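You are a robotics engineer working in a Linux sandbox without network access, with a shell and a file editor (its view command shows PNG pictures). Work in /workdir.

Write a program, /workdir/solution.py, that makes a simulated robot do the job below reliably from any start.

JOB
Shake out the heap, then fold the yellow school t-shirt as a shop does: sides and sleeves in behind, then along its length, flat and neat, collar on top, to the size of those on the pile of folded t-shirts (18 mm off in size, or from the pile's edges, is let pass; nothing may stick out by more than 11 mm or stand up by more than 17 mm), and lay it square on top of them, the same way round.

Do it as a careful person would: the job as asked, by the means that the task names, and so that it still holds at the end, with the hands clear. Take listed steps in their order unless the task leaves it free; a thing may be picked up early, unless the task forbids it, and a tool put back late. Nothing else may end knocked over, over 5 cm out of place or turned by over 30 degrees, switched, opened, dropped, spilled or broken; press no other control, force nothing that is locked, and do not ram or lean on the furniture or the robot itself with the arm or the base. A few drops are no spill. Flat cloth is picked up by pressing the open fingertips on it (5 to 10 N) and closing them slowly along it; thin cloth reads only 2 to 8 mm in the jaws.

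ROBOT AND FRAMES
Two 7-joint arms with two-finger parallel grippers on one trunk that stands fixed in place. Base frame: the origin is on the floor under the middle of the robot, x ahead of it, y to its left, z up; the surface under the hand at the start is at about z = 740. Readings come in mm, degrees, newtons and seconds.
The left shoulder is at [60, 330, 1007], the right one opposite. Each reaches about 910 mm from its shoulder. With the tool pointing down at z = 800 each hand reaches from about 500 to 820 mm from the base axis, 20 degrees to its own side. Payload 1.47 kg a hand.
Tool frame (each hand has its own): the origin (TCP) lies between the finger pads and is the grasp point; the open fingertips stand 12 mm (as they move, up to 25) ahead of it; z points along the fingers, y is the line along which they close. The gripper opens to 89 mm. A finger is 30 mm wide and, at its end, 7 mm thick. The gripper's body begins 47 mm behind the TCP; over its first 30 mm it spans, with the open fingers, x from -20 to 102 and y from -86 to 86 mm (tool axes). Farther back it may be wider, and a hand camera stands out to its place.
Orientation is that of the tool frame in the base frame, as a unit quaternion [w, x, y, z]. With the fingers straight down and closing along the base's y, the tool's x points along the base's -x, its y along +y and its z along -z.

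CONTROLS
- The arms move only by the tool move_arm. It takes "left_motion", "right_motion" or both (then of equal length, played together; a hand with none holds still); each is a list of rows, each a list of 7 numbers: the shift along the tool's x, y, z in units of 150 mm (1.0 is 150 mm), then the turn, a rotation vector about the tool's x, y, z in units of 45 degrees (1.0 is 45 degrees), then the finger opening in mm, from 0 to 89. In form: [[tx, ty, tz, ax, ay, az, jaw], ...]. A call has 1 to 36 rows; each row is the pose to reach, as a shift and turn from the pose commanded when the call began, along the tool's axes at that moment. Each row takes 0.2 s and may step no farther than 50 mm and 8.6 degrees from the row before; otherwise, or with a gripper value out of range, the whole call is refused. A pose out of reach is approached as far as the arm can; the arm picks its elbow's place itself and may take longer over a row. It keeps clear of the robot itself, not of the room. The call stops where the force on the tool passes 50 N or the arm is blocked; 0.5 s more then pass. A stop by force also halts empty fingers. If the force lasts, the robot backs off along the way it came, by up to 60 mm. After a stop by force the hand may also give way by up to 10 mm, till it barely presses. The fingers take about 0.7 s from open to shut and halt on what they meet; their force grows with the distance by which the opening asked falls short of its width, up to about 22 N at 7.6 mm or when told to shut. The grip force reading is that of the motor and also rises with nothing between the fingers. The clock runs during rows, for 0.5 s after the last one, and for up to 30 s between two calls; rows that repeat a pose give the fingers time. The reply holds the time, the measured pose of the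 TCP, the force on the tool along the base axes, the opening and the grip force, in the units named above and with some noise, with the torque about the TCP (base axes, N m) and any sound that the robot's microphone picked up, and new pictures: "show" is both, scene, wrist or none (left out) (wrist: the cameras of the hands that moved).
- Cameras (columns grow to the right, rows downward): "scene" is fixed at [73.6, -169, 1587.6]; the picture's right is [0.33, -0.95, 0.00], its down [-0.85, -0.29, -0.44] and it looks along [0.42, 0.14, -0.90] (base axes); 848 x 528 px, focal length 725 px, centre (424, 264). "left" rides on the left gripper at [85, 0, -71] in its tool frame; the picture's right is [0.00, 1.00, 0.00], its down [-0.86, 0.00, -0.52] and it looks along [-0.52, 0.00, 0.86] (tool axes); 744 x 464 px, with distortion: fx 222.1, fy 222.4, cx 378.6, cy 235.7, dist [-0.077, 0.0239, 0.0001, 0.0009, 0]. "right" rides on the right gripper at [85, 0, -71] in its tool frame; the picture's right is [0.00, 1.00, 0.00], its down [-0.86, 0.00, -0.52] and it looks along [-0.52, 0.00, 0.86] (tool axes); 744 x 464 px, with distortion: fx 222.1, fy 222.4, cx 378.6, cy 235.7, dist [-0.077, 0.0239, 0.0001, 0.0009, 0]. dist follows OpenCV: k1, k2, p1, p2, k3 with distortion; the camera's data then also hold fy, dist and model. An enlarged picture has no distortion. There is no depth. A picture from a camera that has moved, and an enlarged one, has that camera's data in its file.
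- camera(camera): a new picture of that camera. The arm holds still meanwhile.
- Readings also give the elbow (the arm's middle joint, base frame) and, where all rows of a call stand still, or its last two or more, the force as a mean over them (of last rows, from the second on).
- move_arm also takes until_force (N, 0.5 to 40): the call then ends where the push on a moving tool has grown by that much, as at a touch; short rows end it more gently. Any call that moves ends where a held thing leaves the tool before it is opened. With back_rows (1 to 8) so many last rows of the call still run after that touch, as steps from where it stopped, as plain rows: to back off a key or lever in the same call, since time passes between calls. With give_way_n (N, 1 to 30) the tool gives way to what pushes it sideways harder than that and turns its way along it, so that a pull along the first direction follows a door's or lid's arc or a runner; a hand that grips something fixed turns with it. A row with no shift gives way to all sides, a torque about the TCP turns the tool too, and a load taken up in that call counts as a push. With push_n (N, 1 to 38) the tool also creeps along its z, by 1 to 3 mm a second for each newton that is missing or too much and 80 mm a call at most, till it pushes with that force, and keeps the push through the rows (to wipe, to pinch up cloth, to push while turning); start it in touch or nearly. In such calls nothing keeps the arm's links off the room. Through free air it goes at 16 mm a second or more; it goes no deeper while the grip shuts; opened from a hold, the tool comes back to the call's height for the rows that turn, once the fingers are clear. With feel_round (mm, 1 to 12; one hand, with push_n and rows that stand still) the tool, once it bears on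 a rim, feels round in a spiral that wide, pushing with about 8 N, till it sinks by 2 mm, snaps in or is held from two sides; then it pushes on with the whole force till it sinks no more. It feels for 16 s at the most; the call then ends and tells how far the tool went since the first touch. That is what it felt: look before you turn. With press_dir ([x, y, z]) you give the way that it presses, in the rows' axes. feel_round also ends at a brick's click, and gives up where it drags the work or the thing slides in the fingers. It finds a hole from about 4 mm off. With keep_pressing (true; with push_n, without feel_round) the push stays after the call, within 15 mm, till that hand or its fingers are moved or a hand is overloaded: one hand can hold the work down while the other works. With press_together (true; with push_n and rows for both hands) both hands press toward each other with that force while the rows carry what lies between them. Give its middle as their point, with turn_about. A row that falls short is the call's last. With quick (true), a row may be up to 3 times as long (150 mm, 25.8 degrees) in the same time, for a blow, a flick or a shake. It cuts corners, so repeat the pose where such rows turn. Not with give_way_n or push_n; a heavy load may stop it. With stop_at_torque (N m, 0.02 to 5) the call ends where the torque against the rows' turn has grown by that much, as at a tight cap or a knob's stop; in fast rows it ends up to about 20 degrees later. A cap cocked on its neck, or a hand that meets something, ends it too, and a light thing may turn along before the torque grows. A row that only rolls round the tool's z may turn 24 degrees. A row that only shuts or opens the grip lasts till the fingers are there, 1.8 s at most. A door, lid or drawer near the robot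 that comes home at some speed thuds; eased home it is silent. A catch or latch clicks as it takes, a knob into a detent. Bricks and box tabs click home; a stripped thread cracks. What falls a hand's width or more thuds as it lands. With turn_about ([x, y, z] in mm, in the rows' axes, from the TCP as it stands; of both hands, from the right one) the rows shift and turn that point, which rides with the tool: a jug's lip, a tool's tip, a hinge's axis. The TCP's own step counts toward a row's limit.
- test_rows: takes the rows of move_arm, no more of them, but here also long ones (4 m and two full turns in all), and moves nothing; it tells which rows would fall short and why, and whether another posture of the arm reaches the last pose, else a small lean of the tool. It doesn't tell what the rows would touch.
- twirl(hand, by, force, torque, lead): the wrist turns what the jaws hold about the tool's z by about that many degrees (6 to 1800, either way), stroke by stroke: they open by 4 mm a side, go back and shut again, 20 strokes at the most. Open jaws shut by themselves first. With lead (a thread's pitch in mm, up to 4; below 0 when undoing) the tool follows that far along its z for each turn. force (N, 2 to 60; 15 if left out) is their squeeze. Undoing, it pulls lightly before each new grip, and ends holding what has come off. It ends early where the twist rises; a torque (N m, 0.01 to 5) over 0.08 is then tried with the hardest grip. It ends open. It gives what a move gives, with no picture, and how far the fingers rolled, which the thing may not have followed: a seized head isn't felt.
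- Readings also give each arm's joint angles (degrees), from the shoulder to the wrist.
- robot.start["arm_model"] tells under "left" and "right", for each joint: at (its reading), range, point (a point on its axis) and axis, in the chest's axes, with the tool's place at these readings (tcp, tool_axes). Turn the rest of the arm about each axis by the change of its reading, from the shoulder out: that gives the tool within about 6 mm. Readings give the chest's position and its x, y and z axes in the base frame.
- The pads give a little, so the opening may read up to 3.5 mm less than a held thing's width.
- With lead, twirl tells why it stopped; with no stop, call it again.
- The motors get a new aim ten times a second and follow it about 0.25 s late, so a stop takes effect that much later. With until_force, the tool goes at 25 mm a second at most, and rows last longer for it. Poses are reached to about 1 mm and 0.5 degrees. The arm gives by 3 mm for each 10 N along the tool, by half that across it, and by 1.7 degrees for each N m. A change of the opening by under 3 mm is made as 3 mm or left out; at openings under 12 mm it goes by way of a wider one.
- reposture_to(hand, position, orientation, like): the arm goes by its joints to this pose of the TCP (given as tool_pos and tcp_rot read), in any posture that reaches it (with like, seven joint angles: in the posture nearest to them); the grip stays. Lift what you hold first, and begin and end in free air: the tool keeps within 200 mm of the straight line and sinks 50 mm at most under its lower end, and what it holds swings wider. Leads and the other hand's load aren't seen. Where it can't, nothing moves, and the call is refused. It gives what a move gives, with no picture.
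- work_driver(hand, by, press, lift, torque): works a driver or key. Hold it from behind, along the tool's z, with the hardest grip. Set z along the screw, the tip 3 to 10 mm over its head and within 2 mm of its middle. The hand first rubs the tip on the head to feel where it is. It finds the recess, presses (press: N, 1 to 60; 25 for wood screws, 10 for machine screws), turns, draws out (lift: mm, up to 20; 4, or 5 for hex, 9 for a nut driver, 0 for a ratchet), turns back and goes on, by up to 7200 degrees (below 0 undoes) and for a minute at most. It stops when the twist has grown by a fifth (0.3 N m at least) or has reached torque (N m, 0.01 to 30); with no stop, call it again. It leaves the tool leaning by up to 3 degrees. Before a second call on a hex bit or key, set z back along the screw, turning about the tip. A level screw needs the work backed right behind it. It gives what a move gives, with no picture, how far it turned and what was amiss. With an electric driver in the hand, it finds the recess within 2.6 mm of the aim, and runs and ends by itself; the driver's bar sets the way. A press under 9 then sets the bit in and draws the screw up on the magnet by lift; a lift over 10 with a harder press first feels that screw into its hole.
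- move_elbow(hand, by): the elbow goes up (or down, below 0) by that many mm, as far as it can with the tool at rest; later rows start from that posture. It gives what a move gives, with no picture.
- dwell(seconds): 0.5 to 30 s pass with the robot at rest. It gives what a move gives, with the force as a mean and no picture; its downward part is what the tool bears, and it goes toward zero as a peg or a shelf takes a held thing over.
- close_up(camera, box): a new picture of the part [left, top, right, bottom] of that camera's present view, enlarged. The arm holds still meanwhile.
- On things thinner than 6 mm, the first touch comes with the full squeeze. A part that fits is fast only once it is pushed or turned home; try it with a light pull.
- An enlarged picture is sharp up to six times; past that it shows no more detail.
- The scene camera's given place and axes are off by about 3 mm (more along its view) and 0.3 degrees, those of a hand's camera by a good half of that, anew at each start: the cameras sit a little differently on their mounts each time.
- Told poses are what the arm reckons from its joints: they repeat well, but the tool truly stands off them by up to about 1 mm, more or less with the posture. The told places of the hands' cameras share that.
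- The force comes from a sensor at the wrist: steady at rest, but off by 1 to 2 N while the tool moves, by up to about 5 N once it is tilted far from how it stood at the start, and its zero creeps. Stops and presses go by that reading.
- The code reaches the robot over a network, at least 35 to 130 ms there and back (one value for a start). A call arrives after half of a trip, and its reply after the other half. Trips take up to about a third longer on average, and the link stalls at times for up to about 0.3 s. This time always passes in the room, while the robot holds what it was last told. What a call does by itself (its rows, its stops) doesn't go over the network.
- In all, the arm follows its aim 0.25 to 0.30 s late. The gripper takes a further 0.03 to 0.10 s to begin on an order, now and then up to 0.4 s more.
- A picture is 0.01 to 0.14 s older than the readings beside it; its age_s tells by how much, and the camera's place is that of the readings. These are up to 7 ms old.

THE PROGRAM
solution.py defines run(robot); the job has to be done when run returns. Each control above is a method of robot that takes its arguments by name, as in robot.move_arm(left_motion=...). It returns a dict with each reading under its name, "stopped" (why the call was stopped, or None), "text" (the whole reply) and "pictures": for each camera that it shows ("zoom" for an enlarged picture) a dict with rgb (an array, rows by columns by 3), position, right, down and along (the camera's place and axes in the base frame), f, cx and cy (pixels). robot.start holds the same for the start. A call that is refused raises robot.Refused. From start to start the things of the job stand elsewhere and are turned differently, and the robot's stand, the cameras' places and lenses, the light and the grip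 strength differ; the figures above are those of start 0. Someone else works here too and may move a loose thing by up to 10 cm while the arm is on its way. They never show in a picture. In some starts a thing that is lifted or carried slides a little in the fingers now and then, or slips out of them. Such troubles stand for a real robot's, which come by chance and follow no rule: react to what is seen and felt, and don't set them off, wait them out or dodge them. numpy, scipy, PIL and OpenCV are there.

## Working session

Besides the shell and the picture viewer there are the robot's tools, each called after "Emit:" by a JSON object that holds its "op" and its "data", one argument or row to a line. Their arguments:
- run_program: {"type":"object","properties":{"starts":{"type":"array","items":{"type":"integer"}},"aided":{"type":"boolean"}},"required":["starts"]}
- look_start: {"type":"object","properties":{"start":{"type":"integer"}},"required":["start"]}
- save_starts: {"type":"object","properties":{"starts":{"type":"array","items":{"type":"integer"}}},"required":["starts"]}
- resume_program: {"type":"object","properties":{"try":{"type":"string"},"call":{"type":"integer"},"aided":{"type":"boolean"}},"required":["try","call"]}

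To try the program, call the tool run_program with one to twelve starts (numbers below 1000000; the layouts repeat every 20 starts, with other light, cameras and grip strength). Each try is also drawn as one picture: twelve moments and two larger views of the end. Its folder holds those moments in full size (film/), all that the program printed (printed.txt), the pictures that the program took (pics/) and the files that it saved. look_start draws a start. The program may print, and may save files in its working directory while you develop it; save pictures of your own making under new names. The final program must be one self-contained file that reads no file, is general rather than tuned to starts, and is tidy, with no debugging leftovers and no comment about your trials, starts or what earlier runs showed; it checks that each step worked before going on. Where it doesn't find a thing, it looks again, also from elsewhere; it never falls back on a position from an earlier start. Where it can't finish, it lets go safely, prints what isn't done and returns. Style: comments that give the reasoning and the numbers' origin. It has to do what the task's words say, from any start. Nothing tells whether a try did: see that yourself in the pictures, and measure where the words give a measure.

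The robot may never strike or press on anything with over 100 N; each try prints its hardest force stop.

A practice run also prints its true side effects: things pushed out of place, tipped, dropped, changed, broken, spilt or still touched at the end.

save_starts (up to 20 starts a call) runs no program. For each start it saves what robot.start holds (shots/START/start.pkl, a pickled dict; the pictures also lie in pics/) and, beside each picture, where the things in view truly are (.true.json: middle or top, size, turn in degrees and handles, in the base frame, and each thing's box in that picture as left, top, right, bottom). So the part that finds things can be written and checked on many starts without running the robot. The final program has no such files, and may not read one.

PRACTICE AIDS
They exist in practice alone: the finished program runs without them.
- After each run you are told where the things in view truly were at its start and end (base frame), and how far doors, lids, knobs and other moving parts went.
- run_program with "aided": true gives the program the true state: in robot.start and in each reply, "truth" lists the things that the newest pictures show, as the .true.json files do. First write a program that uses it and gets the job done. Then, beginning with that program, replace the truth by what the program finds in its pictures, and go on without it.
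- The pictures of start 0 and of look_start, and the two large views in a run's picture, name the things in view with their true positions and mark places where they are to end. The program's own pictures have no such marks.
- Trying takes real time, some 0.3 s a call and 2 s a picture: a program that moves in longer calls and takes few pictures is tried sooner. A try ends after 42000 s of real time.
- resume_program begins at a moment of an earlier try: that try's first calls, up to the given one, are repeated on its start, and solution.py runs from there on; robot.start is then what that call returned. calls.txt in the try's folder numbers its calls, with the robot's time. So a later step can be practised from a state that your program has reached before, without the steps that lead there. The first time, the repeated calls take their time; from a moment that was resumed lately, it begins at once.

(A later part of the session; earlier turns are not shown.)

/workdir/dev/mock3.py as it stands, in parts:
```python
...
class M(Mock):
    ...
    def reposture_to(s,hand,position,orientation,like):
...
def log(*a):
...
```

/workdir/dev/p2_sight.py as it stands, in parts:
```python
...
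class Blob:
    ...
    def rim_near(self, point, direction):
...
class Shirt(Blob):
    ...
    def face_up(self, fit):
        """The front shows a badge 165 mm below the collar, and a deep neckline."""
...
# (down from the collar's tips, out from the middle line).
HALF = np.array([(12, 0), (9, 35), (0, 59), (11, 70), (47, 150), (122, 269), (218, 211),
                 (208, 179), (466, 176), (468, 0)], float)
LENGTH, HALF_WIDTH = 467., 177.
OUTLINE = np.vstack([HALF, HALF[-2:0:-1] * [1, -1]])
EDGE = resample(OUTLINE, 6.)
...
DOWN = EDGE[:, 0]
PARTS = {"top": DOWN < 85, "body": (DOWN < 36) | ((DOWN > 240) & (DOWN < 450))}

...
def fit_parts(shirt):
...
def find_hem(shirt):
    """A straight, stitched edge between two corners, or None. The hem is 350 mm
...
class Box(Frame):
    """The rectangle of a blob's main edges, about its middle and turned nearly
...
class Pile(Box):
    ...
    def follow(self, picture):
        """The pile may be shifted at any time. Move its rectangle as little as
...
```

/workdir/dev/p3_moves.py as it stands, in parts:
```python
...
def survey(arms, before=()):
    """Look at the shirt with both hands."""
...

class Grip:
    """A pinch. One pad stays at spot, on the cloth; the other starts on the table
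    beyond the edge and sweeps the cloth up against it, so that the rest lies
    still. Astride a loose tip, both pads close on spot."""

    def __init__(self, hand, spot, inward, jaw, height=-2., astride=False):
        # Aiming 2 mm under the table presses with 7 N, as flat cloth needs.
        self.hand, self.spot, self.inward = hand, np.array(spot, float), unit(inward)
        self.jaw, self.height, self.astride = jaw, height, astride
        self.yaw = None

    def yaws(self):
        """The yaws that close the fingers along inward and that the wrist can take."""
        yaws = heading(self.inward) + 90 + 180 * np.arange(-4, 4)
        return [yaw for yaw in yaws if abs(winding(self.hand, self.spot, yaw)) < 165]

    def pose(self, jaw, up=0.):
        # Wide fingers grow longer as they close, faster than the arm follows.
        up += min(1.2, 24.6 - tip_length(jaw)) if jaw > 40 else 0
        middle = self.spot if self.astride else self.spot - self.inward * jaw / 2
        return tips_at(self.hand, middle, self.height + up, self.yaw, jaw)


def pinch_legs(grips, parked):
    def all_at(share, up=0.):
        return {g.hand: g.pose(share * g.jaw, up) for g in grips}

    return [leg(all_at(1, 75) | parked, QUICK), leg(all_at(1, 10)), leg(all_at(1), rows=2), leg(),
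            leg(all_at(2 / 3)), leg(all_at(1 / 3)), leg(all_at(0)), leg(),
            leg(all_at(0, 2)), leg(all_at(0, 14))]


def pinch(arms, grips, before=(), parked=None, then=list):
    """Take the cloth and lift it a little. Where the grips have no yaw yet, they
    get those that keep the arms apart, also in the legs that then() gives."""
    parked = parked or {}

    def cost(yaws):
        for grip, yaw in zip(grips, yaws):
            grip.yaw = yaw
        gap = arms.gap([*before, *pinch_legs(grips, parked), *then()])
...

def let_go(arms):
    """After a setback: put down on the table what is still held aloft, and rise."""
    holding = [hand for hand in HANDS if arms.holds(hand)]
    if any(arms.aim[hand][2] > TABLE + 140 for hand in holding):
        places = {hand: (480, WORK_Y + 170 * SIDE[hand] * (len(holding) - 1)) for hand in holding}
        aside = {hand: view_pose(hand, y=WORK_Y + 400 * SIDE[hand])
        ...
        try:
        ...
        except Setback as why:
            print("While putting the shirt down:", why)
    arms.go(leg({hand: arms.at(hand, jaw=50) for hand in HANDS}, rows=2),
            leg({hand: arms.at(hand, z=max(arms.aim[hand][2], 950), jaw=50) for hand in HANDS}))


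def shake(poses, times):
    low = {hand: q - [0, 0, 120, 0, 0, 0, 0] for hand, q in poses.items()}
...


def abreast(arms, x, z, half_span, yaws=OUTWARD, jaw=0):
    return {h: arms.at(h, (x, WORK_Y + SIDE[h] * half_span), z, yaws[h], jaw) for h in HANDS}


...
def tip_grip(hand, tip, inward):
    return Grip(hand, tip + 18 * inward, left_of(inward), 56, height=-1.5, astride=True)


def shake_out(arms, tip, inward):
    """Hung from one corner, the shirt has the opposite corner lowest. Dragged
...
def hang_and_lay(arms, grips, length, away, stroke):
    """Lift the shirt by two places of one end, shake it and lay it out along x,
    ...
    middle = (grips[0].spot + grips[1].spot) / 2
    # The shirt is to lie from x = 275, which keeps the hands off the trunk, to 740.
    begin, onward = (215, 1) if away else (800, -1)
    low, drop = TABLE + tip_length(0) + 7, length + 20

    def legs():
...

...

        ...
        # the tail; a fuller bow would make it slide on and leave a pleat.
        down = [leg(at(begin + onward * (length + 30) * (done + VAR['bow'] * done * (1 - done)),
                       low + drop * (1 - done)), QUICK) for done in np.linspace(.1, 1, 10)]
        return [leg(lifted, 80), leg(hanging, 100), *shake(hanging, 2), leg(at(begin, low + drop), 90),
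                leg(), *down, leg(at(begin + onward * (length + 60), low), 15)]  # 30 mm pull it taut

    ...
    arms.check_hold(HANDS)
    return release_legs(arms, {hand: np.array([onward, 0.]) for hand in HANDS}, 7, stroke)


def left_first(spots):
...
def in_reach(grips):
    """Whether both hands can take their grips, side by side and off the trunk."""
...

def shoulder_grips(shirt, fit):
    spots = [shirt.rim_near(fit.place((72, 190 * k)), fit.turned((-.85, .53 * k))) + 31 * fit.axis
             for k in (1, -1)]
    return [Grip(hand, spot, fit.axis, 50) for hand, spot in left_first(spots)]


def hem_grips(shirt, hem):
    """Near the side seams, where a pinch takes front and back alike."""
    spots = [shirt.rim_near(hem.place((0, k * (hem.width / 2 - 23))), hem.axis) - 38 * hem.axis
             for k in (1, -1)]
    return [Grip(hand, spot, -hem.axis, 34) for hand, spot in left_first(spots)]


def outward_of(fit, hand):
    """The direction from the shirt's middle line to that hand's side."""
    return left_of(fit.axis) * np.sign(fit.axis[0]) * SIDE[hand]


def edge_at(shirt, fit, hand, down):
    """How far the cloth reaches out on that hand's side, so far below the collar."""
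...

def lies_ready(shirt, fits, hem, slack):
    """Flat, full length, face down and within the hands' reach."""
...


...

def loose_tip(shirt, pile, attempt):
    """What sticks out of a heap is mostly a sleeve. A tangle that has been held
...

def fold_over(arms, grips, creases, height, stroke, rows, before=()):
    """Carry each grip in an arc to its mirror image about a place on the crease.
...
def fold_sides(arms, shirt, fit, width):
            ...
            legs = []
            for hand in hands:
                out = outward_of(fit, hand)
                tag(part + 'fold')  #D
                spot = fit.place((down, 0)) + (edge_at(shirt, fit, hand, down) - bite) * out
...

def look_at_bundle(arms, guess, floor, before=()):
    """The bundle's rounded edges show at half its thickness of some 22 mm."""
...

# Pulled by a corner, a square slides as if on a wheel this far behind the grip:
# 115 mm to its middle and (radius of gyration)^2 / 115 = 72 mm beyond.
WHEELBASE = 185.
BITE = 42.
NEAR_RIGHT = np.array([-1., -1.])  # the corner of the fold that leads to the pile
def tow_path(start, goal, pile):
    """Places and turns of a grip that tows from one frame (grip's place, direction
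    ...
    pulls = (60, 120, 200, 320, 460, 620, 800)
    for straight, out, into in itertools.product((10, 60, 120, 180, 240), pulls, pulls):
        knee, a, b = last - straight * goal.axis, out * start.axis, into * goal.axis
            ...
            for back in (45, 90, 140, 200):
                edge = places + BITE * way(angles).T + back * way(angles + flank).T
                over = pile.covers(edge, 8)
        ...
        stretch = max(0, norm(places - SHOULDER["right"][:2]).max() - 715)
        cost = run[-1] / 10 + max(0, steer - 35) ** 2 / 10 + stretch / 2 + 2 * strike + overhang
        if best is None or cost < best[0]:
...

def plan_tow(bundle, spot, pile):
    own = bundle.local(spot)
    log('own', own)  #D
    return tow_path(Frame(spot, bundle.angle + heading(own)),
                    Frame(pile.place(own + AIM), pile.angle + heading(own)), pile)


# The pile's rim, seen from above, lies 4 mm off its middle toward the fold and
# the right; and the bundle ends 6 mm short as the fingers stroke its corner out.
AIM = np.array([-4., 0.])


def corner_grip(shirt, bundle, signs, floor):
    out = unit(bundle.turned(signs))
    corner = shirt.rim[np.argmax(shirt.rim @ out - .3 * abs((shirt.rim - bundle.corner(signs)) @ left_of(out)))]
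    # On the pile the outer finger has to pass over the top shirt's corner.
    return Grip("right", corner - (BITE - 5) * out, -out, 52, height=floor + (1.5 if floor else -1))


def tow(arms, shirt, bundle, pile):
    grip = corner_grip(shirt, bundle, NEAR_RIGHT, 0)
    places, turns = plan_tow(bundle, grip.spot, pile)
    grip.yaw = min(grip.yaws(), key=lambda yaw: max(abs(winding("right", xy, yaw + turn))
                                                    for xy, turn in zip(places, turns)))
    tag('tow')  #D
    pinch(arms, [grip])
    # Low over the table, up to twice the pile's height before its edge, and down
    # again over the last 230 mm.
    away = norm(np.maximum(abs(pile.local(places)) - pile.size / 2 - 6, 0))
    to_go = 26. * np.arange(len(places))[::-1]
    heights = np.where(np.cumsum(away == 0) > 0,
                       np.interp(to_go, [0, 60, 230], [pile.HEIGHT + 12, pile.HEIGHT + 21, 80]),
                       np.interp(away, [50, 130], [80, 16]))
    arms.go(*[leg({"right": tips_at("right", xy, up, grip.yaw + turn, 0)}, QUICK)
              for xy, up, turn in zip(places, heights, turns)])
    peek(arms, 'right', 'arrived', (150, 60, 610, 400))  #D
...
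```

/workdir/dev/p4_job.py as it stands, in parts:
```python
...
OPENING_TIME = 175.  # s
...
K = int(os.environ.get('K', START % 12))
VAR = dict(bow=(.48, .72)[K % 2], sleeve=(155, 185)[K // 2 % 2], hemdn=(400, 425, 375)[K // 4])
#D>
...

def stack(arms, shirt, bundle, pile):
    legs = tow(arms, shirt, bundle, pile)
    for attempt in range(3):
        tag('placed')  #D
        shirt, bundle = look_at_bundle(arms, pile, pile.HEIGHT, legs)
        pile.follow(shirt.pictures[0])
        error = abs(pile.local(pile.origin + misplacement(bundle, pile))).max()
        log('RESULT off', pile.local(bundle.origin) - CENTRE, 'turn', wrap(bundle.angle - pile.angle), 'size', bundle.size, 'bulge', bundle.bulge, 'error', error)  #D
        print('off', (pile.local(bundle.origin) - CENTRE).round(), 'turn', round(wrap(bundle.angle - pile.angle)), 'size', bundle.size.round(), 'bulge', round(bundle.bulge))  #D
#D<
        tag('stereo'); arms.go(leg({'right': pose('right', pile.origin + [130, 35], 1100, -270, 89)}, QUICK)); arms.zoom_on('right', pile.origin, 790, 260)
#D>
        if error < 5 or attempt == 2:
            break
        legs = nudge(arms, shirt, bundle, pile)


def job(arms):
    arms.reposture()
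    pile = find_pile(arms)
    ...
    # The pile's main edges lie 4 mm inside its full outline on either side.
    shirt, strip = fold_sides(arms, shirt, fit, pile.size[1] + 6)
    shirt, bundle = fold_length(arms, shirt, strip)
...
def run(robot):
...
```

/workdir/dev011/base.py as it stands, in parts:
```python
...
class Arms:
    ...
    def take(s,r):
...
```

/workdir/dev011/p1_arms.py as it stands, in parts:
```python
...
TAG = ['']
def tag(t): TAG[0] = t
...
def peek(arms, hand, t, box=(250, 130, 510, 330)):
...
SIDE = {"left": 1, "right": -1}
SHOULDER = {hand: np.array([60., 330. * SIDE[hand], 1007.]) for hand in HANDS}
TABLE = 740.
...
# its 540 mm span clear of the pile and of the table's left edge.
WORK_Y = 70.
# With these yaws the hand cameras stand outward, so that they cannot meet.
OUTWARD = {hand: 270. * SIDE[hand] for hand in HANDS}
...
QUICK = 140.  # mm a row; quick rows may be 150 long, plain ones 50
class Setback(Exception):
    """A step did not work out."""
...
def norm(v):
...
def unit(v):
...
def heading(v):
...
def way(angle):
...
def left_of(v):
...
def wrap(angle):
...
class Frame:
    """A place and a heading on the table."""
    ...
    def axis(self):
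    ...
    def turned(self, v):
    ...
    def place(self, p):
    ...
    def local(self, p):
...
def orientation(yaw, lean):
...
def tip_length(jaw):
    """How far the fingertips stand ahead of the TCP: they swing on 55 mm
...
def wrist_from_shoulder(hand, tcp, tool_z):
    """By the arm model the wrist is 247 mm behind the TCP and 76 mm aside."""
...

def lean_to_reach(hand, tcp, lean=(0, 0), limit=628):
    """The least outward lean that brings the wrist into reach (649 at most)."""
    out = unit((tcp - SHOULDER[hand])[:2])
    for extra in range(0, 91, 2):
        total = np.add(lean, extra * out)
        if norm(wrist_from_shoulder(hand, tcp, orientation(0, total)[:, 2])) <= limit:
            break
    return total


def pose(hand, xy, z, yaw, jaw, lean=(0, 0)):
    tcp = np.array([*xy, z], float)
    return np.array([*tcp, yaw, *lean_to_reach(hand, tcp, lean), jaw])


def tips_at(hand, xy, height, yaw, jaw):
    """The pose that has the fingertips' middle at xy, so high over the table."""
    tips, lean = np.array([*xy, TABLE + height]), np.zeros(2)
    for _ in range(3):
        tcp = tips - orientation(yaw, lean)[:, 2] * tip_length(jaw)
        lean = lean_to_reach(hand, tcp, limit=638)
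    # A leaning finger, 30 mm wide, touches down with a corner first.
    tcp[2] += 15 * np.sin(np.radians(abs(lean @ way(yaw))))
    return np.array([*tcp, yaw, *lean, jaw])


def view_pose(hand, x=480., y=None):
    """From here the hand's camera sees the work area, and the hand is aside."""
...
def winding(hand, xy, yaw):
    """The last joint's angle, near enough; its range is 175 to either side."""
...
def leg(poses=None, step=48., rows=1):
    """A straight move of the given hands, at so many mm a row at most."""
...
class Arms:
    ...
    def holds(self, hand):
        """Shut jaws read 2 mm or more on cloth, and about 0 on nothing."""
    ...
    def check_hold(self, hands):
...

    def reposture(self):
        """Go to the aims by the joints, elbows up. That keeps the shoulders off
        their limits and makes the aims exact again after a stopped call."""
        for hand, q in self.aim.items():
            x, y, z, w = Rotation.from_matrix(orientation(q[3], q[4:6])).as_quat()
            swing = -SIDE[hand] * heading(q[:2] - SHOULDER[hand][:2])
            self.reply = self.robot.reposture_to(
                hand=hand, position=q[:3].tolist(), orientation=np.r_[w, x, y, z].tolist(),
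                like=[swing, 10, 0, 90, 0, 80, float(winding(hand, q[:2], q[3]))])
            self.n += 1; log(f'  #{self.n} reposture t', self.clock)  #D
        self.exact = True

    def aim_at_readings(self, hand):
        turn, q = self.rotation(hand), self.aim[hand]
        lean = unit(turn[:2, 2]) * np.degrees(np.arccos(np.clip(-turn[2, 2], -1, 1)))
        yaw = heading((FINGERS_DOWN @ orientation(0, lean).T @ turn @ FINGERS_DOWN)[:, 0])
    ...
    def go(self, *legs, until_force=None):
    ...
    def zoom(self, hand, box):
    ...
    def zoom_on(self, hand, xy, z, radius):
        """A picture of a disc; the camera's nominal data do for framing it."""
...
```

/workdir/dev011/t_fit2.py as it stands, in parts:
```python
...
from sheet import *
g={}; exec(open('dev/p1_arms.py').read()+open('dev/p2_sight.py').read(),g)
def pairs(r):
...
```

View /workdir/view/o.png

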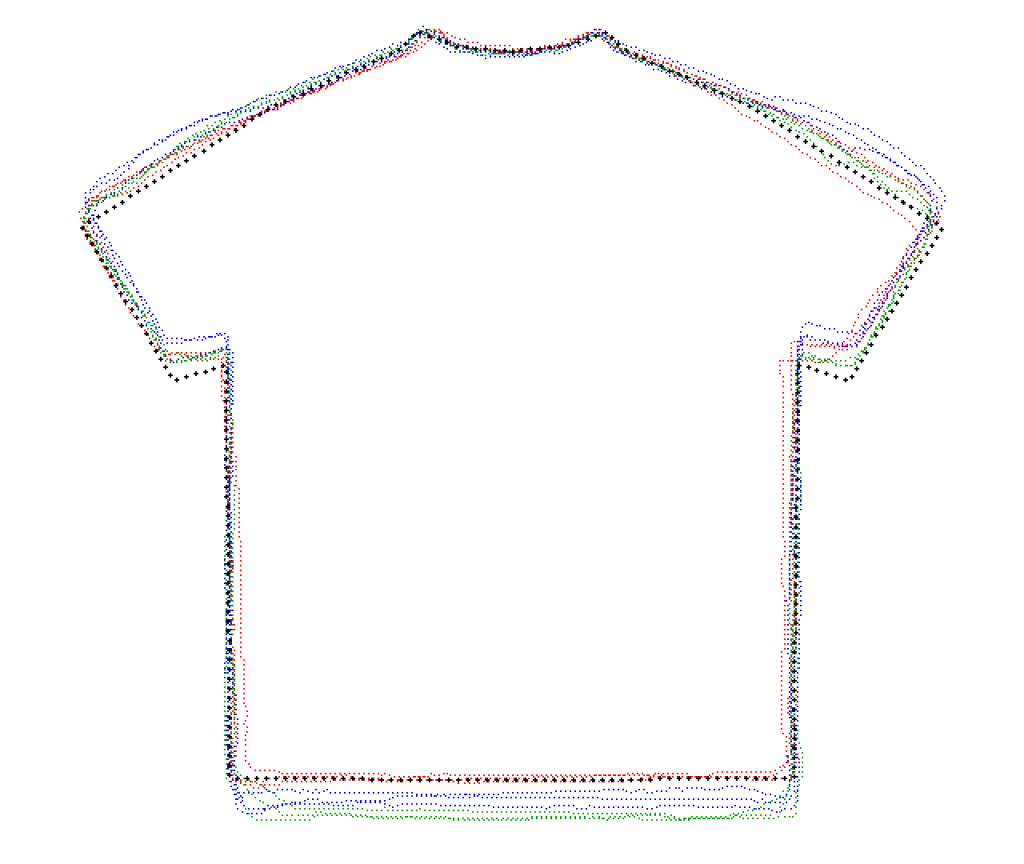

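```bash
cd /workdir; mkdir -p dev012; cp dev/p[1-4]*.py dev012/; python - <<'E'
import re
def sub(f,a,b,n=1):
    s=open(f).read(); assert s.count(a)>=1,(f,a); open(f,'w').write(s.replace(a,b) if n==0 else s.replace(a,b,n))
def cut(f,a,b,new):
    s=open(f).read(); i=s.index(a); j=s.index(b,i) if b else len(s); open(f,'w').write(s[:i]+new+s[j:])
f='dev/p1_arms.py'
sub(f,'WORK_Y = 70.','WORK_Y = 40.')
cut(f,'def lean_to_reach','def view_pose','''def lean_to_reach(hand, tcp, lean=(0, 0), limit=628):
    """Add the least outward lean that brings the wrist into reach (649 at most)."""
    out = unit((tcp - SHOULDER[hand])[:2])
    for extra in range(91):
        total = np.add(lean, extra * out)
        if norm(wrist_from_shoulder(hand, tcp, orientation(0, total)[:, 2])) <= limit:
            break
    return total


def pose(hand, xy, z, yaw, jaw, lean=(0, 0)):
    tcp = np.array([*xy, z], float)
    return np.array([*tcp, yaw, *lean_to_reach(hand, tcp, lean), jaw])


def tips_at(hand, xy, height, yaw, jaw, lean=(0, 0)):
    """The pose that has the fingertips' middle at xy, so high over the table."""
    tips, total = np.array([*xy, TABLE + height]), lean
    for _ in range(3):
        tcp = tips - orientation(yaw, total)[:, 2] * tip_length(jaw)
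        total = lean_to_reach(hand, tcp, lean, limit=640)
    # A leaning finger, 30 mm wide, touches down with a corner first.
    tcp[2] += 15 * np.sin(np.radians(abs(total @ way(yaw))))
    return np.array([*tcp, yaw, *total, jaw])


''')
f='dev/p2_sight.py'
cut(f,'HALF = np.array','OUTLINE =','''HALF = np.array([(12, 0), (9, 35), (0, 59), (11, 70), (43, 150), (76, 215), (113, 267),
                 (203, 216), (200, 178), (487, 177), (488, 0)], float)
LENGTH = 488.
''')
sub(f,'"top": DOWN < 85','"top": DOWN < 75')

f='dev/p3_moves.py'
cut(f,'class Grip:','def let_go','''class Grip:
    """A pinch at an edge. One pad stays at spot, on the cloth; the other starts on
    the table beyond the edge and sweeps the cloth up against it, so that the rest
    lies still. The hand tilts so that the outer finger is the lower one: on an
    upright hand it would pass over the edge, as the inner one rests on the cloth.
    Astride a loose tip, both pads close on spot."""

    def __init__(self, hand, spot, inward, jaw, tilt=6., astride=False):
        self.hand, self.spot, self.inward = hand, np.array(spot, float), unit(inward)
        self.jaw, self.tilt, self.astride = jaw, tilt, astride
        self.height = -2.  # aiming 2 mm under the table presses with 7 N
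        self.lean = np.zeros(2)  # along the edge, kept while the cloth is held
        self.yaw = None

    def yaws(self):
        """The yaws that close the fingers along inward and that the wrist can take."""
        yaws = heading(self.inward) + 90 + 180 * np.arange(-4, 4)
        return [yaw for yaw in yaws if abs(winding(self.hand, self.spot, yaw)) < 165]

    def pose(self, jaw, up=0.):
        # Wide fingers grow longer as they close, faster than the arm follows.
        up += min(1.2, 24.6 - tip_length(jaw)) if jaw > 40 else 0
        middle = self.spot if self.astride else self.spot - self.inward * jaw / 2
        q = tips_at(self.hand, middle, self.height + up, self.yaw, jaw,
                    self.lean + self.tilt * self.inward)
        q[2] += (jaw / 2 + 4) * np.sin(np.radians(max(q[4:6] @ self.inward, 0)))
        return q


def pinch_legs(grips, parked):
    """The legs down to the cloth, and those that close on it. The last squeeze
    comes just off the table: pressed down, it can jolt the wrist with 50 N and more."""
    def all_at(share, up=0.):
        return {g.hand: g.pose(share * g.jaw, up) for g in grips}

    return ([leg(all_at(1, 75) | parked, QUICK), leg(all_at(1, 10)), leg(all_at(1), rows=2), leg()],
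            [leg(all_at(2 / 3)), leg(all_at(1 / 3, .5)), leg(all_at(0, 3)), leg(),
             leg(all_at(0, 5)), leg(all_at(0, 15))])


def pinch(arms, grips, before=(), parked=None, then=list):
    """Take the cloth and lift it a little. Where the grips have no yaw yet, they
    get those that keep the arms apart, also in the legs that then() gives."""
    parked = parked or {}

    def cost(yaws):
        for grip, yaw in zip(grips, yaws):
            grip.yaw = yaw
        down, close = pinch_legs(grips, parked)
        gap = arms.gap([*before, *down, *close, *then()])
        return sum(abs(g.yaw - .9 * OUTWARD[g.hand]) for g in grips) - 10 * min(gap, 40)

    if grips[0].yaw is None:
        cost(min(itertools.product(*[grip.yaws() for grip in grips]), key=cost))
    log('PINCH', TAG[0], [(g.hand, g.spot.round().tolist(), round(g.yaw), g.pose(g.jaw)[4:6].round().tolist()) for g in grips])  #D
    for _ in range(3):
        down, close = pinch_legs(grips, parked)
        arms.go(*before, *down)
        log('PRESS', TAG[0], [arms.reply[g.hand + '_contact_force'][2] for g in grips])  #D
        arms.go(*close)
        log('HELD', TAG[0], [arms.reply[g.hand + '_opening'] for g in grips])  #D
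        before, grips = (), [grip for grip in grips if not arms.holds(grip.hand)]
        if not grips:
            return
        log('EMPTY', [g.hand for g in grips])  #D
        for grip in grips:  # press harder and bite deeper
            grip.spot += -14 * left_of(grip.inward) if grip.astride else 6 * grip.inward
            grip.height -= 1
    raise Setback("the fingers closed on nothing")


def release_legs(arms, onward, height, stroke, rise):
    """Open on the spot, so that nothing is dragged, and then wider with the
    trailing finger in place. The edge that stood between the pads stays
    standing, so that finger then strokes it down, onward and a little higher."""
    def moved(distance, up):
        poses = {}
        for hand, direction in onward.items():
            q = arms.aim[hand]
            tips = q[:3] + orientation(q[3], q[4:6])[:, 2] * tip_length(q[6])
            poses[hand] = tips_at(hand, tips[:2] + direction * distance, height + up, q[3], 34, q[4:6])
        return poses

    return [leg({hand: arms.aim[hand] + [0, 0, 0, 0, 0, 0, 20] for hand in onward}),
            leg(moved(17, rise / 2)), leg(moved(17 + stroke, rise), rows=2),
            leg(moved(20 + stroke, 70), QUICK)]


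''')
cut(f,'''    arms.go(leg({hand: arms.at(hand, jaw=50) for hand in HANDS}, rows=2),''','def shake(','''    for poses in (lambda hand: arms.aim[hand] * [1, 1, 1, 1, 1, 1, 0] + [0, 0, 0, 0, 0, 0, 50],
                  lambda hand: arms.aim[hand] + [0, 0, max(950 - arms.aim[hand][2], 0), 0, 0, 0, 0]):
        try:
            arms.go(leg({hand: poses(hand) for hand in HANDS}, rows=2))
        except Setback as why:
            print("While letting go:", why)


''')
sub(f,'''def abreast(arms, x, z, half_span, yaws=OUTWARD, jaw=0):
    return {h: arms.at(h, (x, WORK_Y + SIDE[h] * half_span), z, yaws[h], jaw) for h in HANDS}''','''def abreast(arms, x, z, half_span, yaws=OUTWARD, jaw=0):
    y = max(WORK_Y, half_span - 240)  # the pile lies beyond y = -270
    return {h: arms.at(h, (x, y + SIDE[h] * half_span), z, yaws[h], jaw) for h in HANDS}''')
sub(f,"left_of(inward), 56, height=-1.5, astride=True)","left_of(inward), 56, tilt=0, astride=True)")
sub(f,"VAR['bow']",".6")
sub(f,'''    # The shirt is to lie from x = 275, which keeps the hands off the trunk, to 740.
    begin, onward = (215, 1) if away else (800, -1)''','''    # The shirt is to lie from x = 245, which keeps the hands off the trunk, to 735.
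    begin, onward = (205, 1) if away else (785, -1)''')
sub(f,"(length + 30) * (done","(length + 20) * (done")
sub(f,"(length + 60), low), 15)]  # 30 mm pull it taut","(length + 50), low), 15)]  # 30 mm pull it taut")
sub(f,"for hand in HANDS}, 7, stroke)","for hand in HANDS}, 7, stroke, 1)")
cut(f,'def shoulder_grips','def outward_of','''def shoulder_grips(shirt, fit):
    spots = [shirt.rim_near(fit.place((64, 190 * k)), fit.turned((-.89, .45 * k))) + 26 * fit.axis
             for k in (1, -1)]
    return [Grip(hand, spot, fit.axis, 44) for hand, spot in left_first(spots)]


def hem_grips(shirt, hem):
    """Near the side seams, where a pinch takes front and back alike. After a
    deeper bite the hem would stay turned back when the shirt is turned over."""
    spots = [shirt.rim_near(hem.place((0, k * (hem.width / 2 - 23))), hem.axis) - VAR['bite'] * hem.axis
             for k in (1, -1)]
    return [Grip(hand, spot, -hem.axis, 36) for hand, spot in left_first(spots)]


''')
cut(f,'def lies_ready','def loose_tip','''def lies_spread(shirt, fits, slack):
    """Whether body, shoulders and both sleeves lie as those of the flat shirt."""
    fit = fits["body"]
    aside = fit.local(shirt.cells)[:, 1]
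    log('FLAT length', length_of(shirt, fit), 'span', aside.min(), aside.max(), 'outside', fit.outside, 'mid', fit.place((LENGTH / 2, 0)))  #D
    return (1 - fit.shown < .15 * slack and 1 - fits["top"].shown < .25 * slack
            and HALF[:, 1].max() - min(aside.max(), -aside.min()) < 25 * slack
            and fit.outside < 5000 * slack)


def length_of(shirt, fit):
    cells = fit.local(shirt.cells)
    return np.percentile(cells[abs(cells[:, 1]) < 120, 0], 99.8)


def open_up(arms, pile):
    """Take the best hold that the cloth offers, till it lies ready to be folded.
    Hung from its hem and laid down on its other face, the shirt falls smooth and
    its sleeves fall outward. Hung from its shoulders it shows the whole hem."""
    legs, history = [], []
    while arms.clock < OPENING_TIME:
        tag('look')  #D
        shirt = survey(arms, legs)
        fits, hem = fit_parts(shirt), find_hem(shirt)
        log('FIT', {k: (round(float(f.shown), 2), round(wrap(f.angle))) for k, f in fits.items()}, hem and (round(hem.width), round(hem.bow), round(hem.angle)), history)  #D
        # A shirt that has been laid out often is as flat as it will get.
        fit, slack = fits["body"], max(1, (history.count("hem") - 1) / 2)
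        on_face = "hem" in history and lies_spread(shirt, fits, slack) and not shirt.face_up(fit)
        if (on_face and abs(length_of(shirt, fit) - LENGTH) < 14 * slack and abs(fit.axis[0]) > .97
                and (history[-1] == "top" or not VAR['top'])  #D
                and norm(fit.place((LENGTH / 2, 0)) - [490, WORK_Y]) < 45):
            return shirt, fit
        top = fits["top"] if fits["top"].shown > .75 else None
        by_top = top and history[-2:] != ["top"] * 2 and in_reach(shoulder_grips(shirt, top))
        by_hem = hem and history[-3:] != ["hem"] * 3 and in_reach(hem_grips(shirt, hem))
        try:
            if by_hem and not (by_top and (on_face or hem.width < 295)):
                history.append("hem")
                tag('hem')  #D
                legs = hang_and_lay(arms, hem_grips(shirt, hem), LENGTH - 22, hem.axis[0] < 0, 22)
            elif by_top:
                history.append("top")
                tag('shoulders')  #D
                legs = hang_and_lay(arms, shoulder_grips(shirt, top), LENGTH - 90, top.axis[0] < 0, 22)
            else:
                history.append("shake")
                legs = shake_out(arms, *loose_tip(shirt, pile, history.count("shake")))
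        except Setback as why:
            print("Opening the shirt:", why)
            log('SETBACK', why)  #D
            let_go(arms)
            legs = []
    raise Setback("the shirt would not lie flat")


''')
cut(f,'def fold_over','def look_at_bundle','''def mirrored(grip, crease):
    return grip.spot + 2 * ((crease - grip.spot) @ grip.inward) * grip.inward


def arcs(grips, goals, heights, rows):
    """A little flatter than half circles, which would drag the rest."""
    legs = []
    for angle in np.linspace(0, np.pi, rows + 1)[1:]:
        done, poses = (1 - np.cos(angle)) / 2, {}
        for grip, goal, height in zip(grips, goals, heights):
            span = goal - grip.spot
            up = 12 + (height - 12) * done + .42 * (span @ grip.inward) * np.sin(angle)
            poses[grip.hand] = tips_at(grip.hand, grip.spot + done * span, up, grip.yaw, 0, grip.lean)
        legs.append(leg(poses, QUICK))
    return legs


def fold_over(arms, grips, goals, height, stroke, rise, rows, before=()):
    """Carry each grip over in an arc and lay it down at its goal."""
    hands = [grip.hand for grip in grips]
    parked = {hand: view_pose(hand, y=WORK_Y + 370 * SIDE[hand]) for hand in HANDS if hand not in hands}
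    heights = [height] * len(grips)
    pinch(arms, grips, before, parked, lambda: arcs(grips, goals, heights, rows))
    arms.go(*arcs(grips, goals, heights, rows))
    for h in hands: arms.zoom(h, (250, 130, 510, 330))  #D
    arms.check_hold(hands)
    return release_legs(arms, {grip.hand: grip.inward for grip in grips}, height, stroke, rise)


def side_grip(shirt, fit, hand, side, part):
    """At the hem's corner, or in the middle of the sleeve's end, on one side."""
    out = outward_of(fit, side)
    if part == "hem":
        down, bite = length_of(shirt, fit) - 34, 25
    else:
        cells = shirt.cells[fit.local(shirt.cells)[:, 0] < 250]
        # The sleeve's tip is a corner that points out and a little toward the collar.
        tip = cells[np.argmax(cells @ (out - .2 * fit.axis))]
        down, bite = fit.local(tip)[0] + 45, 29
    return Grip(hand, fit.place((down, 0)) + (edge_at(shirt, fit, side, down) - bite) * out, -out, bite + 16)


#D<
def pair_for(arms, shirt, fit, side, crease):
    other = HANDS[1 - HANDS.index(side)]
    parts = ("sleeve", "hem") if fit.axis[0] > 0 else ("hem", "sleeve")
    near, far = grips = [side_grip(shirt, fit, hand, side, part) for hand, part in zip((side, other), parts)]
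    ahead = fit.axis * np.sign(fit.axis[0])
    for g in grips: g.yaw = min(g.yaws(), key=lambda y: abs(y - 180 * SIDE[g.hand]))
    for lean in range(0, 50, 2):
        far.lean = lean * ahead
        if far.pose(far.jaw)[4:6] @ far.inward > far.tilt - .1 and far.pose(far.jaw, 75)[4:6] @ far.inward > 0: break
    goals = [mirrored(g, fit.origin - crease * g.inward) for g in grips]
    old = dict(arms.aim)
    for lean in range(0, 31, 5):
        near.lean = lean * ahead
        arms.aim = {g.hand: g.pose(g.jaw, 75) for g in grips}
        gap = arms.gap(arcs(grips, goals, [14, 14], 7))
        arms.aim = {g.hand: tips_at(g.hand, xy, 14, g.yaw, 0, g.lean) for g, xy in zip(grips, goals)}
        gap = min(gap, arms.gap(release_legs(arms, {g.hand: g.inward for g in grips}, 14, 22, 3)))
        if gap > 20: break
    arms.aim = old
    log('PAIR', side, near.lean, far.lean, 'gap', gap)
    return grips, goals
#D>


def fold_sides(arms, shirt, fit, width):
    """The hem's corners go first: they set the crease that the sleeves follow.
    That draws the sleeves 40 mm toward the hem, so each goes to the mirror image
    of where it lay before; else the side would be slack and bulge."""
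    crease = width / 2
    goals = {(hand, part): mirrored(side_grip(shirt, fit, hand, hand, part),
                                    fit.origin + crease * outward_of(fit, hand))
             for hand in HANDS for part in ("hem", "sleeve")}
#D<
    if VAR['two']:
        legs = []
        for side in HANDS:
            tag('pairfold')
            grips, ends = pair_for(arms, shirt, fit, side, crease)
            legs = fold_over(arms, grips, ends, 14, 22, 3, 7, legs)
            arms.go(*legs); legs = [leg({h: view_pose(h) for h in HANDS}, QUICK)]
        tag('pairs'); shirt = survey(arms, []); goals = {}
#D>
    for part, down, height, rows in (("hem", 430, 11, 5), ("sleeve", 160, 15, 7)):
        for attempt in range(4):
            hands = [hand for hand in HANDS if edge_at(shirt, fit, hand, down) > crease + 28]
            if not hands:
                break
            if attempt == 3:
                raise Setback("a side would not stay folded")
            legs = []
            for hand in hands:
                tag(part + 'fold')  #D
                grip = side_grip(shirt, fit, hand, hand, part)
                goal = goals.pop((hand, part), mirrored(grip, fit.origin - crease * grip.inward))
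                log('GOAL', fit.local(grip.spot), fit.local(goal))  #D
                try:
                    legs = fold_over(arms, [grip], [goal], height, 22, 3, rows, legs)
                except Setback as why:
                    print("Folding a side:", why)
                    log('SETBACK', why)  #D
                    let_go(arms)
                    legs = []
            tag(part + 's')  #D
            shirt = survey(arms, legs)
    strip = Box(shirt, fit.angle)
    log('WIDTHS', [(round(edge_at(shirt, fit, 'left', d)), round(edge_at(shirt, fit, 'right', d))) for d in range(50, 451, 50)])  #D
    if abs(strip.size[1] - width) > 30 or abs(strip.size[0] - LENGTH) > 50:
        raise Setback("the sides are not folded to size")
    return shirt, strip


def fold_length(arms, shirt, strip):
    """Bring the collar end over, which turns the front up and the flaps inside."""
    cells = strip.local(shirt.cells)
    hem = strip.size[0] / 2
    collar = np.percentile(cells[abs(cells[:, 1]) < 75, 0], .15)
    # The collar's tips stop just short of the hem, which makes a straight edge.
    crease = strip.place(((collar + hem - 6) / 2, 0))
    shoulders = cells[abs(cells[:, 0] - collar - 55) < 15, 1]
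    spots = [strip.place((cells[abs(cells[:, 1] - aside) < 4, 0].min() + VAR['shoulder'], aside))
             for aside in (shoulders.min() + 19, shoulders.max() - 19)]
    grips = [Grip(hand, spot, strip.axis, 42, tilt=8) for hand, spot in left_first(spots)]
    tag('length')  #D
    legs = fold_over(arms, grips, [mirrored(grip, crease) for grip in grips], 21, 22, 7, 8)
    tag('folded')  #D
    return look_at_bundle(arms, Frame(strip.place((hem / 2, 0)), strip.angle), 0, legs)


''')
cut(f,'# Pulled by a corner','BITE = 42','''# Pulled by a corner, the bundle trails as if on a wheel this far behind the grip.
# The stiff fold is lifted more than the side, which moves that wheel 6 degrees
# off the diagonal, toward the collar.
WHEELBASE, TRAIL = 120., -6.
''')
sub(f,"itertools.product((10, 60, 120, 180, 240), pulls, pulls)","itertools.product((60, 120, 180, 240, 300), pulls, pulls)")
sub(f,"cost = run[-1] / 10 + max(0, steer - 35) ** 2 / 10 + stretch / 2 + 2 * strike + overhang","cost = (run[-1] / 10 - straight / 8 + max(0, steer - 35) ** 2 / 10 + stretch / 2\n                + 2 * strike + overhang)")
sub(f,"way(angles + flank).T","way(angles - TRAIL + flank).T")
cut(f,'def plan_tow',None,'''def plan_tow(bundle, spot, pile):
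    own = bundle.local(spot)
    log('own', own)  #D
    # The pinch draws the corner out, so the bundle follows some 15 mm late.
    return tow_path(Frame(spot, bundle.angle + heading(own) + TRAIL),
                    Frame(pile.place(own + [-12, -4]), pile.angle + heading(own) + TRAIL), pile)


def tow(arms, shirt, bundle, pile):
    out = unit(bundle.turned(NEAR_RIGHT))
    corner = shirt.rim[np.argmax(shirt.rim @ out - .3 * abs((shirt.rim - bundle.corner(NEAR_RIGHT)) @ left_of(out)))]
    grip = Grip("right", corner - (BITE - 5) * out, -out, 52, tilt=8)
    places, turns = plan_tow(bundle, grip.spot, pile)
    grip.yaw = min(grip.yaws(), key=lambda yaw: max(abs(winding("right", xy, yaw + turn))
                                                    for xy, turn in zip(places, turns)))
    tag('tow')  #D
    arms.aim["right"] = grip.pose(grip.jaw, 170)
    arms.reposture(["right"])
    pinch(arms, [grip])
    # Low over the table, up to twice the pile's height before its edge, and down
    # again over the last 230 mm.
    away = norm(np.maximum(abs(pile.local(places)) - pile.size / 2 - 6, 0))
    to_go = 26. * np.arange(len(places))[::-1]
    heights = np.where(np.cumsum(away == 0) > 0,
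                       np.interp(to_go, [0, 60, 230], [pile.HEIGHT + 12, pile.HEIGHT + 21, 80]),
                       np.interp(away, [50, 130], [80, 16]))
    arms.go(*[leg({"right": tips_at("right", xy, up, grip.yaw + turn, 0)}, QUICK)
              for xy, up, turn in zip(places, heights, turns)])
    peek(arms, 'right', 'arrived', (150, 60, 610, 400))  #D
    arms.check_hold(["right"])
    return release_legs(arms, {"right": unit(pile.turned(NEAR_RIGHT))}, pile.HEIGHT + 14, BITE - 6, 7)


CENTRE = np.array([3., 2.])
''')
f='dev/p1_arms.py'
sub(f,"def reposture(self):","def reposture(self, hands=HANDS):")
sub(f,"""        for hand, q in self.aim.items():
            x, y, z, w = Rot""","""        for hand in hands:
            q = self.aim[hand]
            x, y, z, w = Rot""")
sub(f,"""            self.reply = self.robot.reposture_to(
                hand=hand, position=q[:3].tolist(), orientation=np.r_[w, x, y, z].tolist(),
                like=[swing, 10, 0, 90, 0, 80, float(winding(hand, q[:2], q[3]))])
""","""            try:
                self.reply = self.robot.reposture_to(
                    hand=hand, position=q[:3].tolist(), orientation=np.r_[w, x, y, z].tolist(),
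                    like=[swing, 10, 0, 90, 0, 80, float(winding(hand, q[:2], q[3]))])
            except self.robot.Refused as refusal:
                log('REFUSED', refusal)  #D
                self.aim_at_readings(hand)
                raise Setback(f"a move was refused: {refusal}") from refusal
""")
f='dev/p4_job.py'
cut(f,'VAR = dict','#D>',"VAR = dict(two=K % 2, top=K // 2 % 2, bite=(18, 22, 22)[K // 4], shoulder=(22, 26, 30)[K % 3])\n")
cut(f,'def stack','def job','''def stack(arms, shirt, bundle, pile):
    legs = tow(arms, shirt, bundle, pile)
    for attempt in range(2):
        tag('placed')  #D
        shirt, bundle = look_at_bundle(arms, pile, pile.HEIGHT, legs)
        pile.follow(shirt.pictures[0])
        cells = pile.local(shirt.cells) - CENTRE
        log('RESULT off', pile.local(bundle.origin) - CENTRE, 'turn', wrap(bundle.angle - pile.angle), 'size', bundle.size, 'bulge', bundle.bulge, 'extent', cells.min(0), cells.max(0))  #D
        print('off', (pile.local(bundle.origin) - CENTRE).round(), 'turn', round(wrap(bundle.angle - pile.angle)), 'size', bundle.size.round(), 'bulge', round(bundle.bulge))  #D
#D<
        tag('stereo'); arms.go(leg({'right': pose('right', pile.origin + [130, 35], 1100, -270, 89)}, QUICK)); arms.zoom_on('right', pile.origin, 790, 260)
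        legs = []
        for p in ((60, 85), (-65, 85), (-65, -85), (60, -85)):
            at = lambda up: leg({'right': tips_at('right', bundle.place(p), pile.HEIGHT + up, pile.angle - 270, 60)}, QUICK if up > 50 else 20)
            legs += [at(65), at(8), leg(), at(65)]
#D>


''')
sub(f,"pile.size[1] + 6)","pile.size[1] + 4)")
E
for c in 0 1; do for k in 0 1; do K=$k CASE=$c ST=$((16+c)) Q=FIT,FLAT,PAIR,PINCH,TOW,GOAL,SETBACK python dev/mock3.py 2>&1 | cut -c1-200 | tail -22; done; done
```

```text
FIT {'top': (0.0, -4), 'body': (0.58, -5)} (353, 2, -5) ['shake', 'top']
PINCH hem [('left', [693.0, 173.0], 265, [-6.0, 1.0]), ('right', [667.0, -133.0], -275, [-6.0, 1.0])]
FIT {'top': (1.0, 2), 'body': (1.0, 2)} None ['shake', 'top', 'hem']
PINCH shoulders [('left', [355.0, 223.0], 272, [6.0, 0.0]), ('right', [369.0, -154.0], -268, [6.0, 0.0])]
FIT {'top': (1.0, 2), 'body': (1.0, 2)} None ['shake', 'top', 'hem', 'top']
PINCH shoulders [('left', [355.0, 223.0], 272, [6.0, 0.0]), ('right', [369.0, -154.0], -268, [6.0, 0.0])]
FIT {'top': (1.0, 2), 'body': (1.0, 2)} None ['shake', 'top', 'hem', 'top', 'top']
PINCH tip [('left', [751.0, -116.0], 138, [22.0, -14.0])]
PINCH tail [('right', [448.0, -80.0], -264, [0.0, 0.0])]
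FIT {'top': (1.0, 2), 'body': (1.0, 2)} None ['shake', 'top', 'hem', 'top', 'top', 'shake']
PINCH shoulders [('left', [355.0, 223.0], 272, [6.0, 0.0]), ('right', [369.0, -154.0], -268, [6.0, 0.0])]
FIT {'top': (1.0, 2), 'body': (1.0, 2)} None ['shake', 'top', 'hem', 'top', 'top', 'shake', 'top']
PINCH shoulders [('left', [355.0, 223.0], 272, [6.0, 0.0]), ('right', [369.0, -154.0], -268, [6.0, 0.0])]
FIT {'top': (1.0, 2), 'body': (1.0, 2)} None ['shake', 'top', 'hem', 'top', 'top', 'shake', 'top', 'top']
PINCH tip [('left', [740.0, 213.0], 228, [0.0, 0.0])]
PINCH tail [('right', [448.0, -80.0], -264, [0.0, 0.0])]
FIT {'top': (1.0, 2), 'body': (1.0, 2)} None ['shake', 'top', 'hem', 'top', 'top', 'shake', 'top', 'top', 'shake']
PINCH shoulders [('left', [355.0, 223.0], 272, [6.0, 0.0]), ('right', [369.0, -154.0], -268, [6.0, 0.0])]
FIT {'top': (1.0, 2), 'body': (1.0, 2)} None ['shake', 'top', 'hem', 'top', 'top', 'shake', 'top', 'top', 'shake', 'top']
PINCH shoulders [('left', [355.0, 223.0], 272, [6.0, 0.0]), ('right', [369.0, -154.0], -268, [6.0, 0.0])]
Not done: the shirt would not lie flat
clock 180
FIT {'top': (0.0, -4), 'body': (0.58, -5)} (353, 2, -5) ['shake', 'top']
PINCH hem [('left', [693.0, 173.0], 265, [-6.0, 1.0]), ('right', [667.0, -133.0], -275, [-6.0, 1.0])]
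FIT {'top': (1.0, 2), 'body': (1.0, 2)} None ['shake', 'top', 'hem']
PINCH shoulders [('left', [355.0, 223.0], 272, [6.0, 0.0]), ('right', [369.0, -154.0], -268, [6.0, 0.0])]
FIT {'top': (1.0, 2), 'body': (1.0, 2)} None ['shake', 'top', 'hem', 'top']
PINCH shoulders [('left', [355.0, 223.0], 272, [6.0, 0.0]), ('right', [369.0, -154.0], -268, [6.0, 0.0])]
FIT {'top': (1.0, 2), 'body': (1.0, 2)} None ['shake', 'top', 'hem', 'top', 'top']
PINCH tip [('left', [751.0, -116.0], 138, [22.0, -14.0])]
PINCH tail [('right', [448.0, -80.0], -264, [0.0, 0.0])]
FIT {'top': (1.0, 2), 'body': (1.0, 2)} None ['shake', 'top', 'hem', 'top', 'top', 'shake']
PINCH shoulders [('left', [355.0, 223.0], 272, [6.0, 0.0]), ('right', [369.0, -154.0], -268, [6.0, 0.0])]
FIT {'top': (1.0, 2), 'body': (1.0, 2)} None ['shake', 'top', 'hem', 'top', 'top', 'shake', 'top']
PINCH shoulders [('left', [355.0, 223.0], 272, [6.0, 0.0]), ('right', [369.0, -154.0], -268, [6.0, 0.0])]
FIT {'top': (1.0, 2), 'body': (1.0, 2)} None ['shake', 'top', 'hem', 'top', 'top', 'shake', 'top', 'top']
PINCH tip [('left', [740.0, 213.0], 228, [0.0, 0.0])]
PINCH tail [('right', [448.0, -80.0], -264, [0.0, 0.0])]
FIT {'top': (1.0, 2), 'body': (1.0, 2)} None ['shake', 'top', 'hem', 'top', 'top', 'shake', 'top', 'top', 'shake']
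PINCH shoulders [('left', [355.0, 223.0], 272, [6.0, 0.0]), ('right', [369.0, -154.0], -268, [6.0, 0.0])]
FIT {'top': (1.0, 2), 'body': (1.0, 2)} None ['shake', 'top', 'hem', 'top', 'top', 'shake', 'top', 'top', 'shake', 'top']
PINCH shoulders [('left', [355.0, 223.0], 272, [6.0, 0.0]), ('right', [369.0, -154.0], -268, [6.0, 0.0])]
Not done: the shirt would not lie flat
clock 180
FIT {'top': (0.0, 176), 'body': (0.58, 176)} (351, 3, 176) ['shake', 'top']
PINCH hem [('left', [341.0, 206.0], 266, [6.0, -0.0]), ('right', [321.0, -100.0], -274, [6.0, -0.0])]
FIT {'top': (1.0, -177), 'body': (1.0, -177)} None ['shake', 'top', 'hem']
PINCH shoulders [('left', [638.0, 236.0], 273, [-6.0, -0.0]), ('right', [657.0, -143.0], -267, [-6.0, -0.0])]
FIT {'top': (1.0, -177), 'body': (1.0, -177)} None ['shake', 'top', 'hem', 'top']
PINCH shoulders [('left', [638.0, 236.0], 273, [-6.0, -0.0]), ('right', [657.0, -143.0], -267, [-6.0, -0.0])]
FIT {'top': (1.0, -177), 'body': (1.0, -177)} None ['shake', 'top', 'hem', 'top', 'top']
PINCH tip [('left', [663.0, -146.0], 307, [9.0, -7.0])]
PINCH tail [('right', [448.0, -80.0], -264, [0.0, 0.0])]
FIT {'top': (1.0, -177), 'body': (1.0, -177)} None ['shake', 'top', 'hem', 'top', 'top', 'shake']
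PINCH shoulders [('left', [638.0, 236.0], 273, [-6.0, -0.0]), ('right', [657.0, -143.0], -267, [-6.0, -0.0])]
FIT {'top': (1.0, -177), 'body': (1.0, -177)} None ['shake', 'top', 'hem', 'top', 'top', 'shake', 'top']
PINCH shoulders [('left', [638.0, 236.0], 273, [-6.0, -0.0]), ('right', [657.0, -143.0], -267, [-6.0, -0.0])]
FIT {'top': (1.0, -177), 'body': (1.0, -177)} None ['shake', 'top', 'hem', 'top', 'top', 'shake', 'top', 'top']
PINCH tip [('left', [643.0, 242.0], 242, [0.0, 0.0])]
PINCH tail [('right', [448.0, -80.0], -264, [0.0, 0.0])]
FIT {'top': (1.0, -177), 'body': (1.0, -177)} None ['shake', 'top', 'hem', 'top', 'top', 'shake', 'top', 'top', 'shake']
PINCH shoulders [('left', [638.0, 236.0], 273, [-6.0, -0.0]), ('right', [657.0, -143.0], -267, [-6.0, -0.0])]
FIT {'top': (1.0, -177), 'body': (1.0, -177)} None ['shake', 'top', 'hem', 'top', 'top', 'shake', 'top', 'top', 'shake', 'top']
PINCH shoulders [('left', [638.0, 236.0], 273, [-6.0, -0.0]), ('right', [657.0, -143.0], -267, [-6.0, -0.0])]
Not done: the shirt would not lie flat
clock 180
FIT {'top': (0.0, 176), 'body': (0.58, 176)} (351, 3, 176) ['shake', 'top']
PINCH hem [('left', [341.0, 206.0], 266, [6.0, -0.0]), ('right', [321.0, -100.0], -274, [6.0, -0.0])]
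FIT {'top': (1.0, -177), 'body': (1.0, -177)} None ['shake', 'top', 'hem']
PINCH shoulders [('left', [638.0, 236.0], 273, [-6.0, -0.0]), ('right', [657.0, -143.0], -267, [-6.0, -0.0])]
FIT {'top': (1.0, -177), 'body': (1.0, -177)} None ['shake', 'top', 'hem', 'top']
PINCH shoulders [('left', [638.0, 236.0], 273, [-6.0, -0.0]), ('right', [657.0, -143.0], -267, [-6.0, -0.0])]
FIT {'top': (1.0, -177), 'body': (1.0, -177)} None ['shake', 'top', 'hem', 'top', 'top']
PINCH tip [('left', [663.0, -146.0], 307, [9.0, -7.0])]
PINCH tail [('right', [448.0, -80.0], -264, [0.0, 0.0])]
FIT {'top': (1.0, -177), 'body': (1.0, -177)} None ['shake', 'top', 'hem', 'top', 'top', 'shake']
PINCH shoulders [('left', [638.0, 236.0], 273, [-6.0, -0.0]), ('right', [657.0, -143.0], -267, [-6.0, -0.0])]
FIT {'top': (1.0, -177), 'body': (1.0, -177)} None ['shake', 'top', 'hem', 'top', 'top', 'shake', 'top']
PINCH shoulders [('left', [638.0, 236.0], 273, [-6.0, -0.0]), ('right', [657.0, -143.0], -267, [-6.0, -0.0])]
FIT {'top': (1.0, -177), 'body': (1.0, -177)} None ['shake', 'top', 'hem', 'top', 'top', 'shake', 'top', 'top']
PINCH tip [('left', [643.0, 242.0], 242, [0.0, 0.0])]
PINCH tail [('right', [448.0, -80.0], -264, [0.0, 0.0])]
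FIT {'top': (1.0, -177), 'body': (1.0, -177)} None ['shake', 'top', 'hem', 'top', 'top', 'shake', 'top', 'top', 'shake']
PINCH shoulders [('left', [638.0, 236.0], 273, [-6.0, -0.0]), ('right', [657.0, -143.0], -267, [-6.0, -0.0])]
FIT {'top': (1.0, -177), 'body': (1.0, -177)} None ['shake', 'top', 'hem', 'top', 'top', 'shake', 'top', 'top', 'shake', 'top']
PINCH shoulders [('left', [638.0, 236.0], 273, [-6.0, -0.0]), ('right', [657.0, -143.0], -267, [-6.0, -0.0])]
Not done: the shirt would not lie flat
clock 180
```

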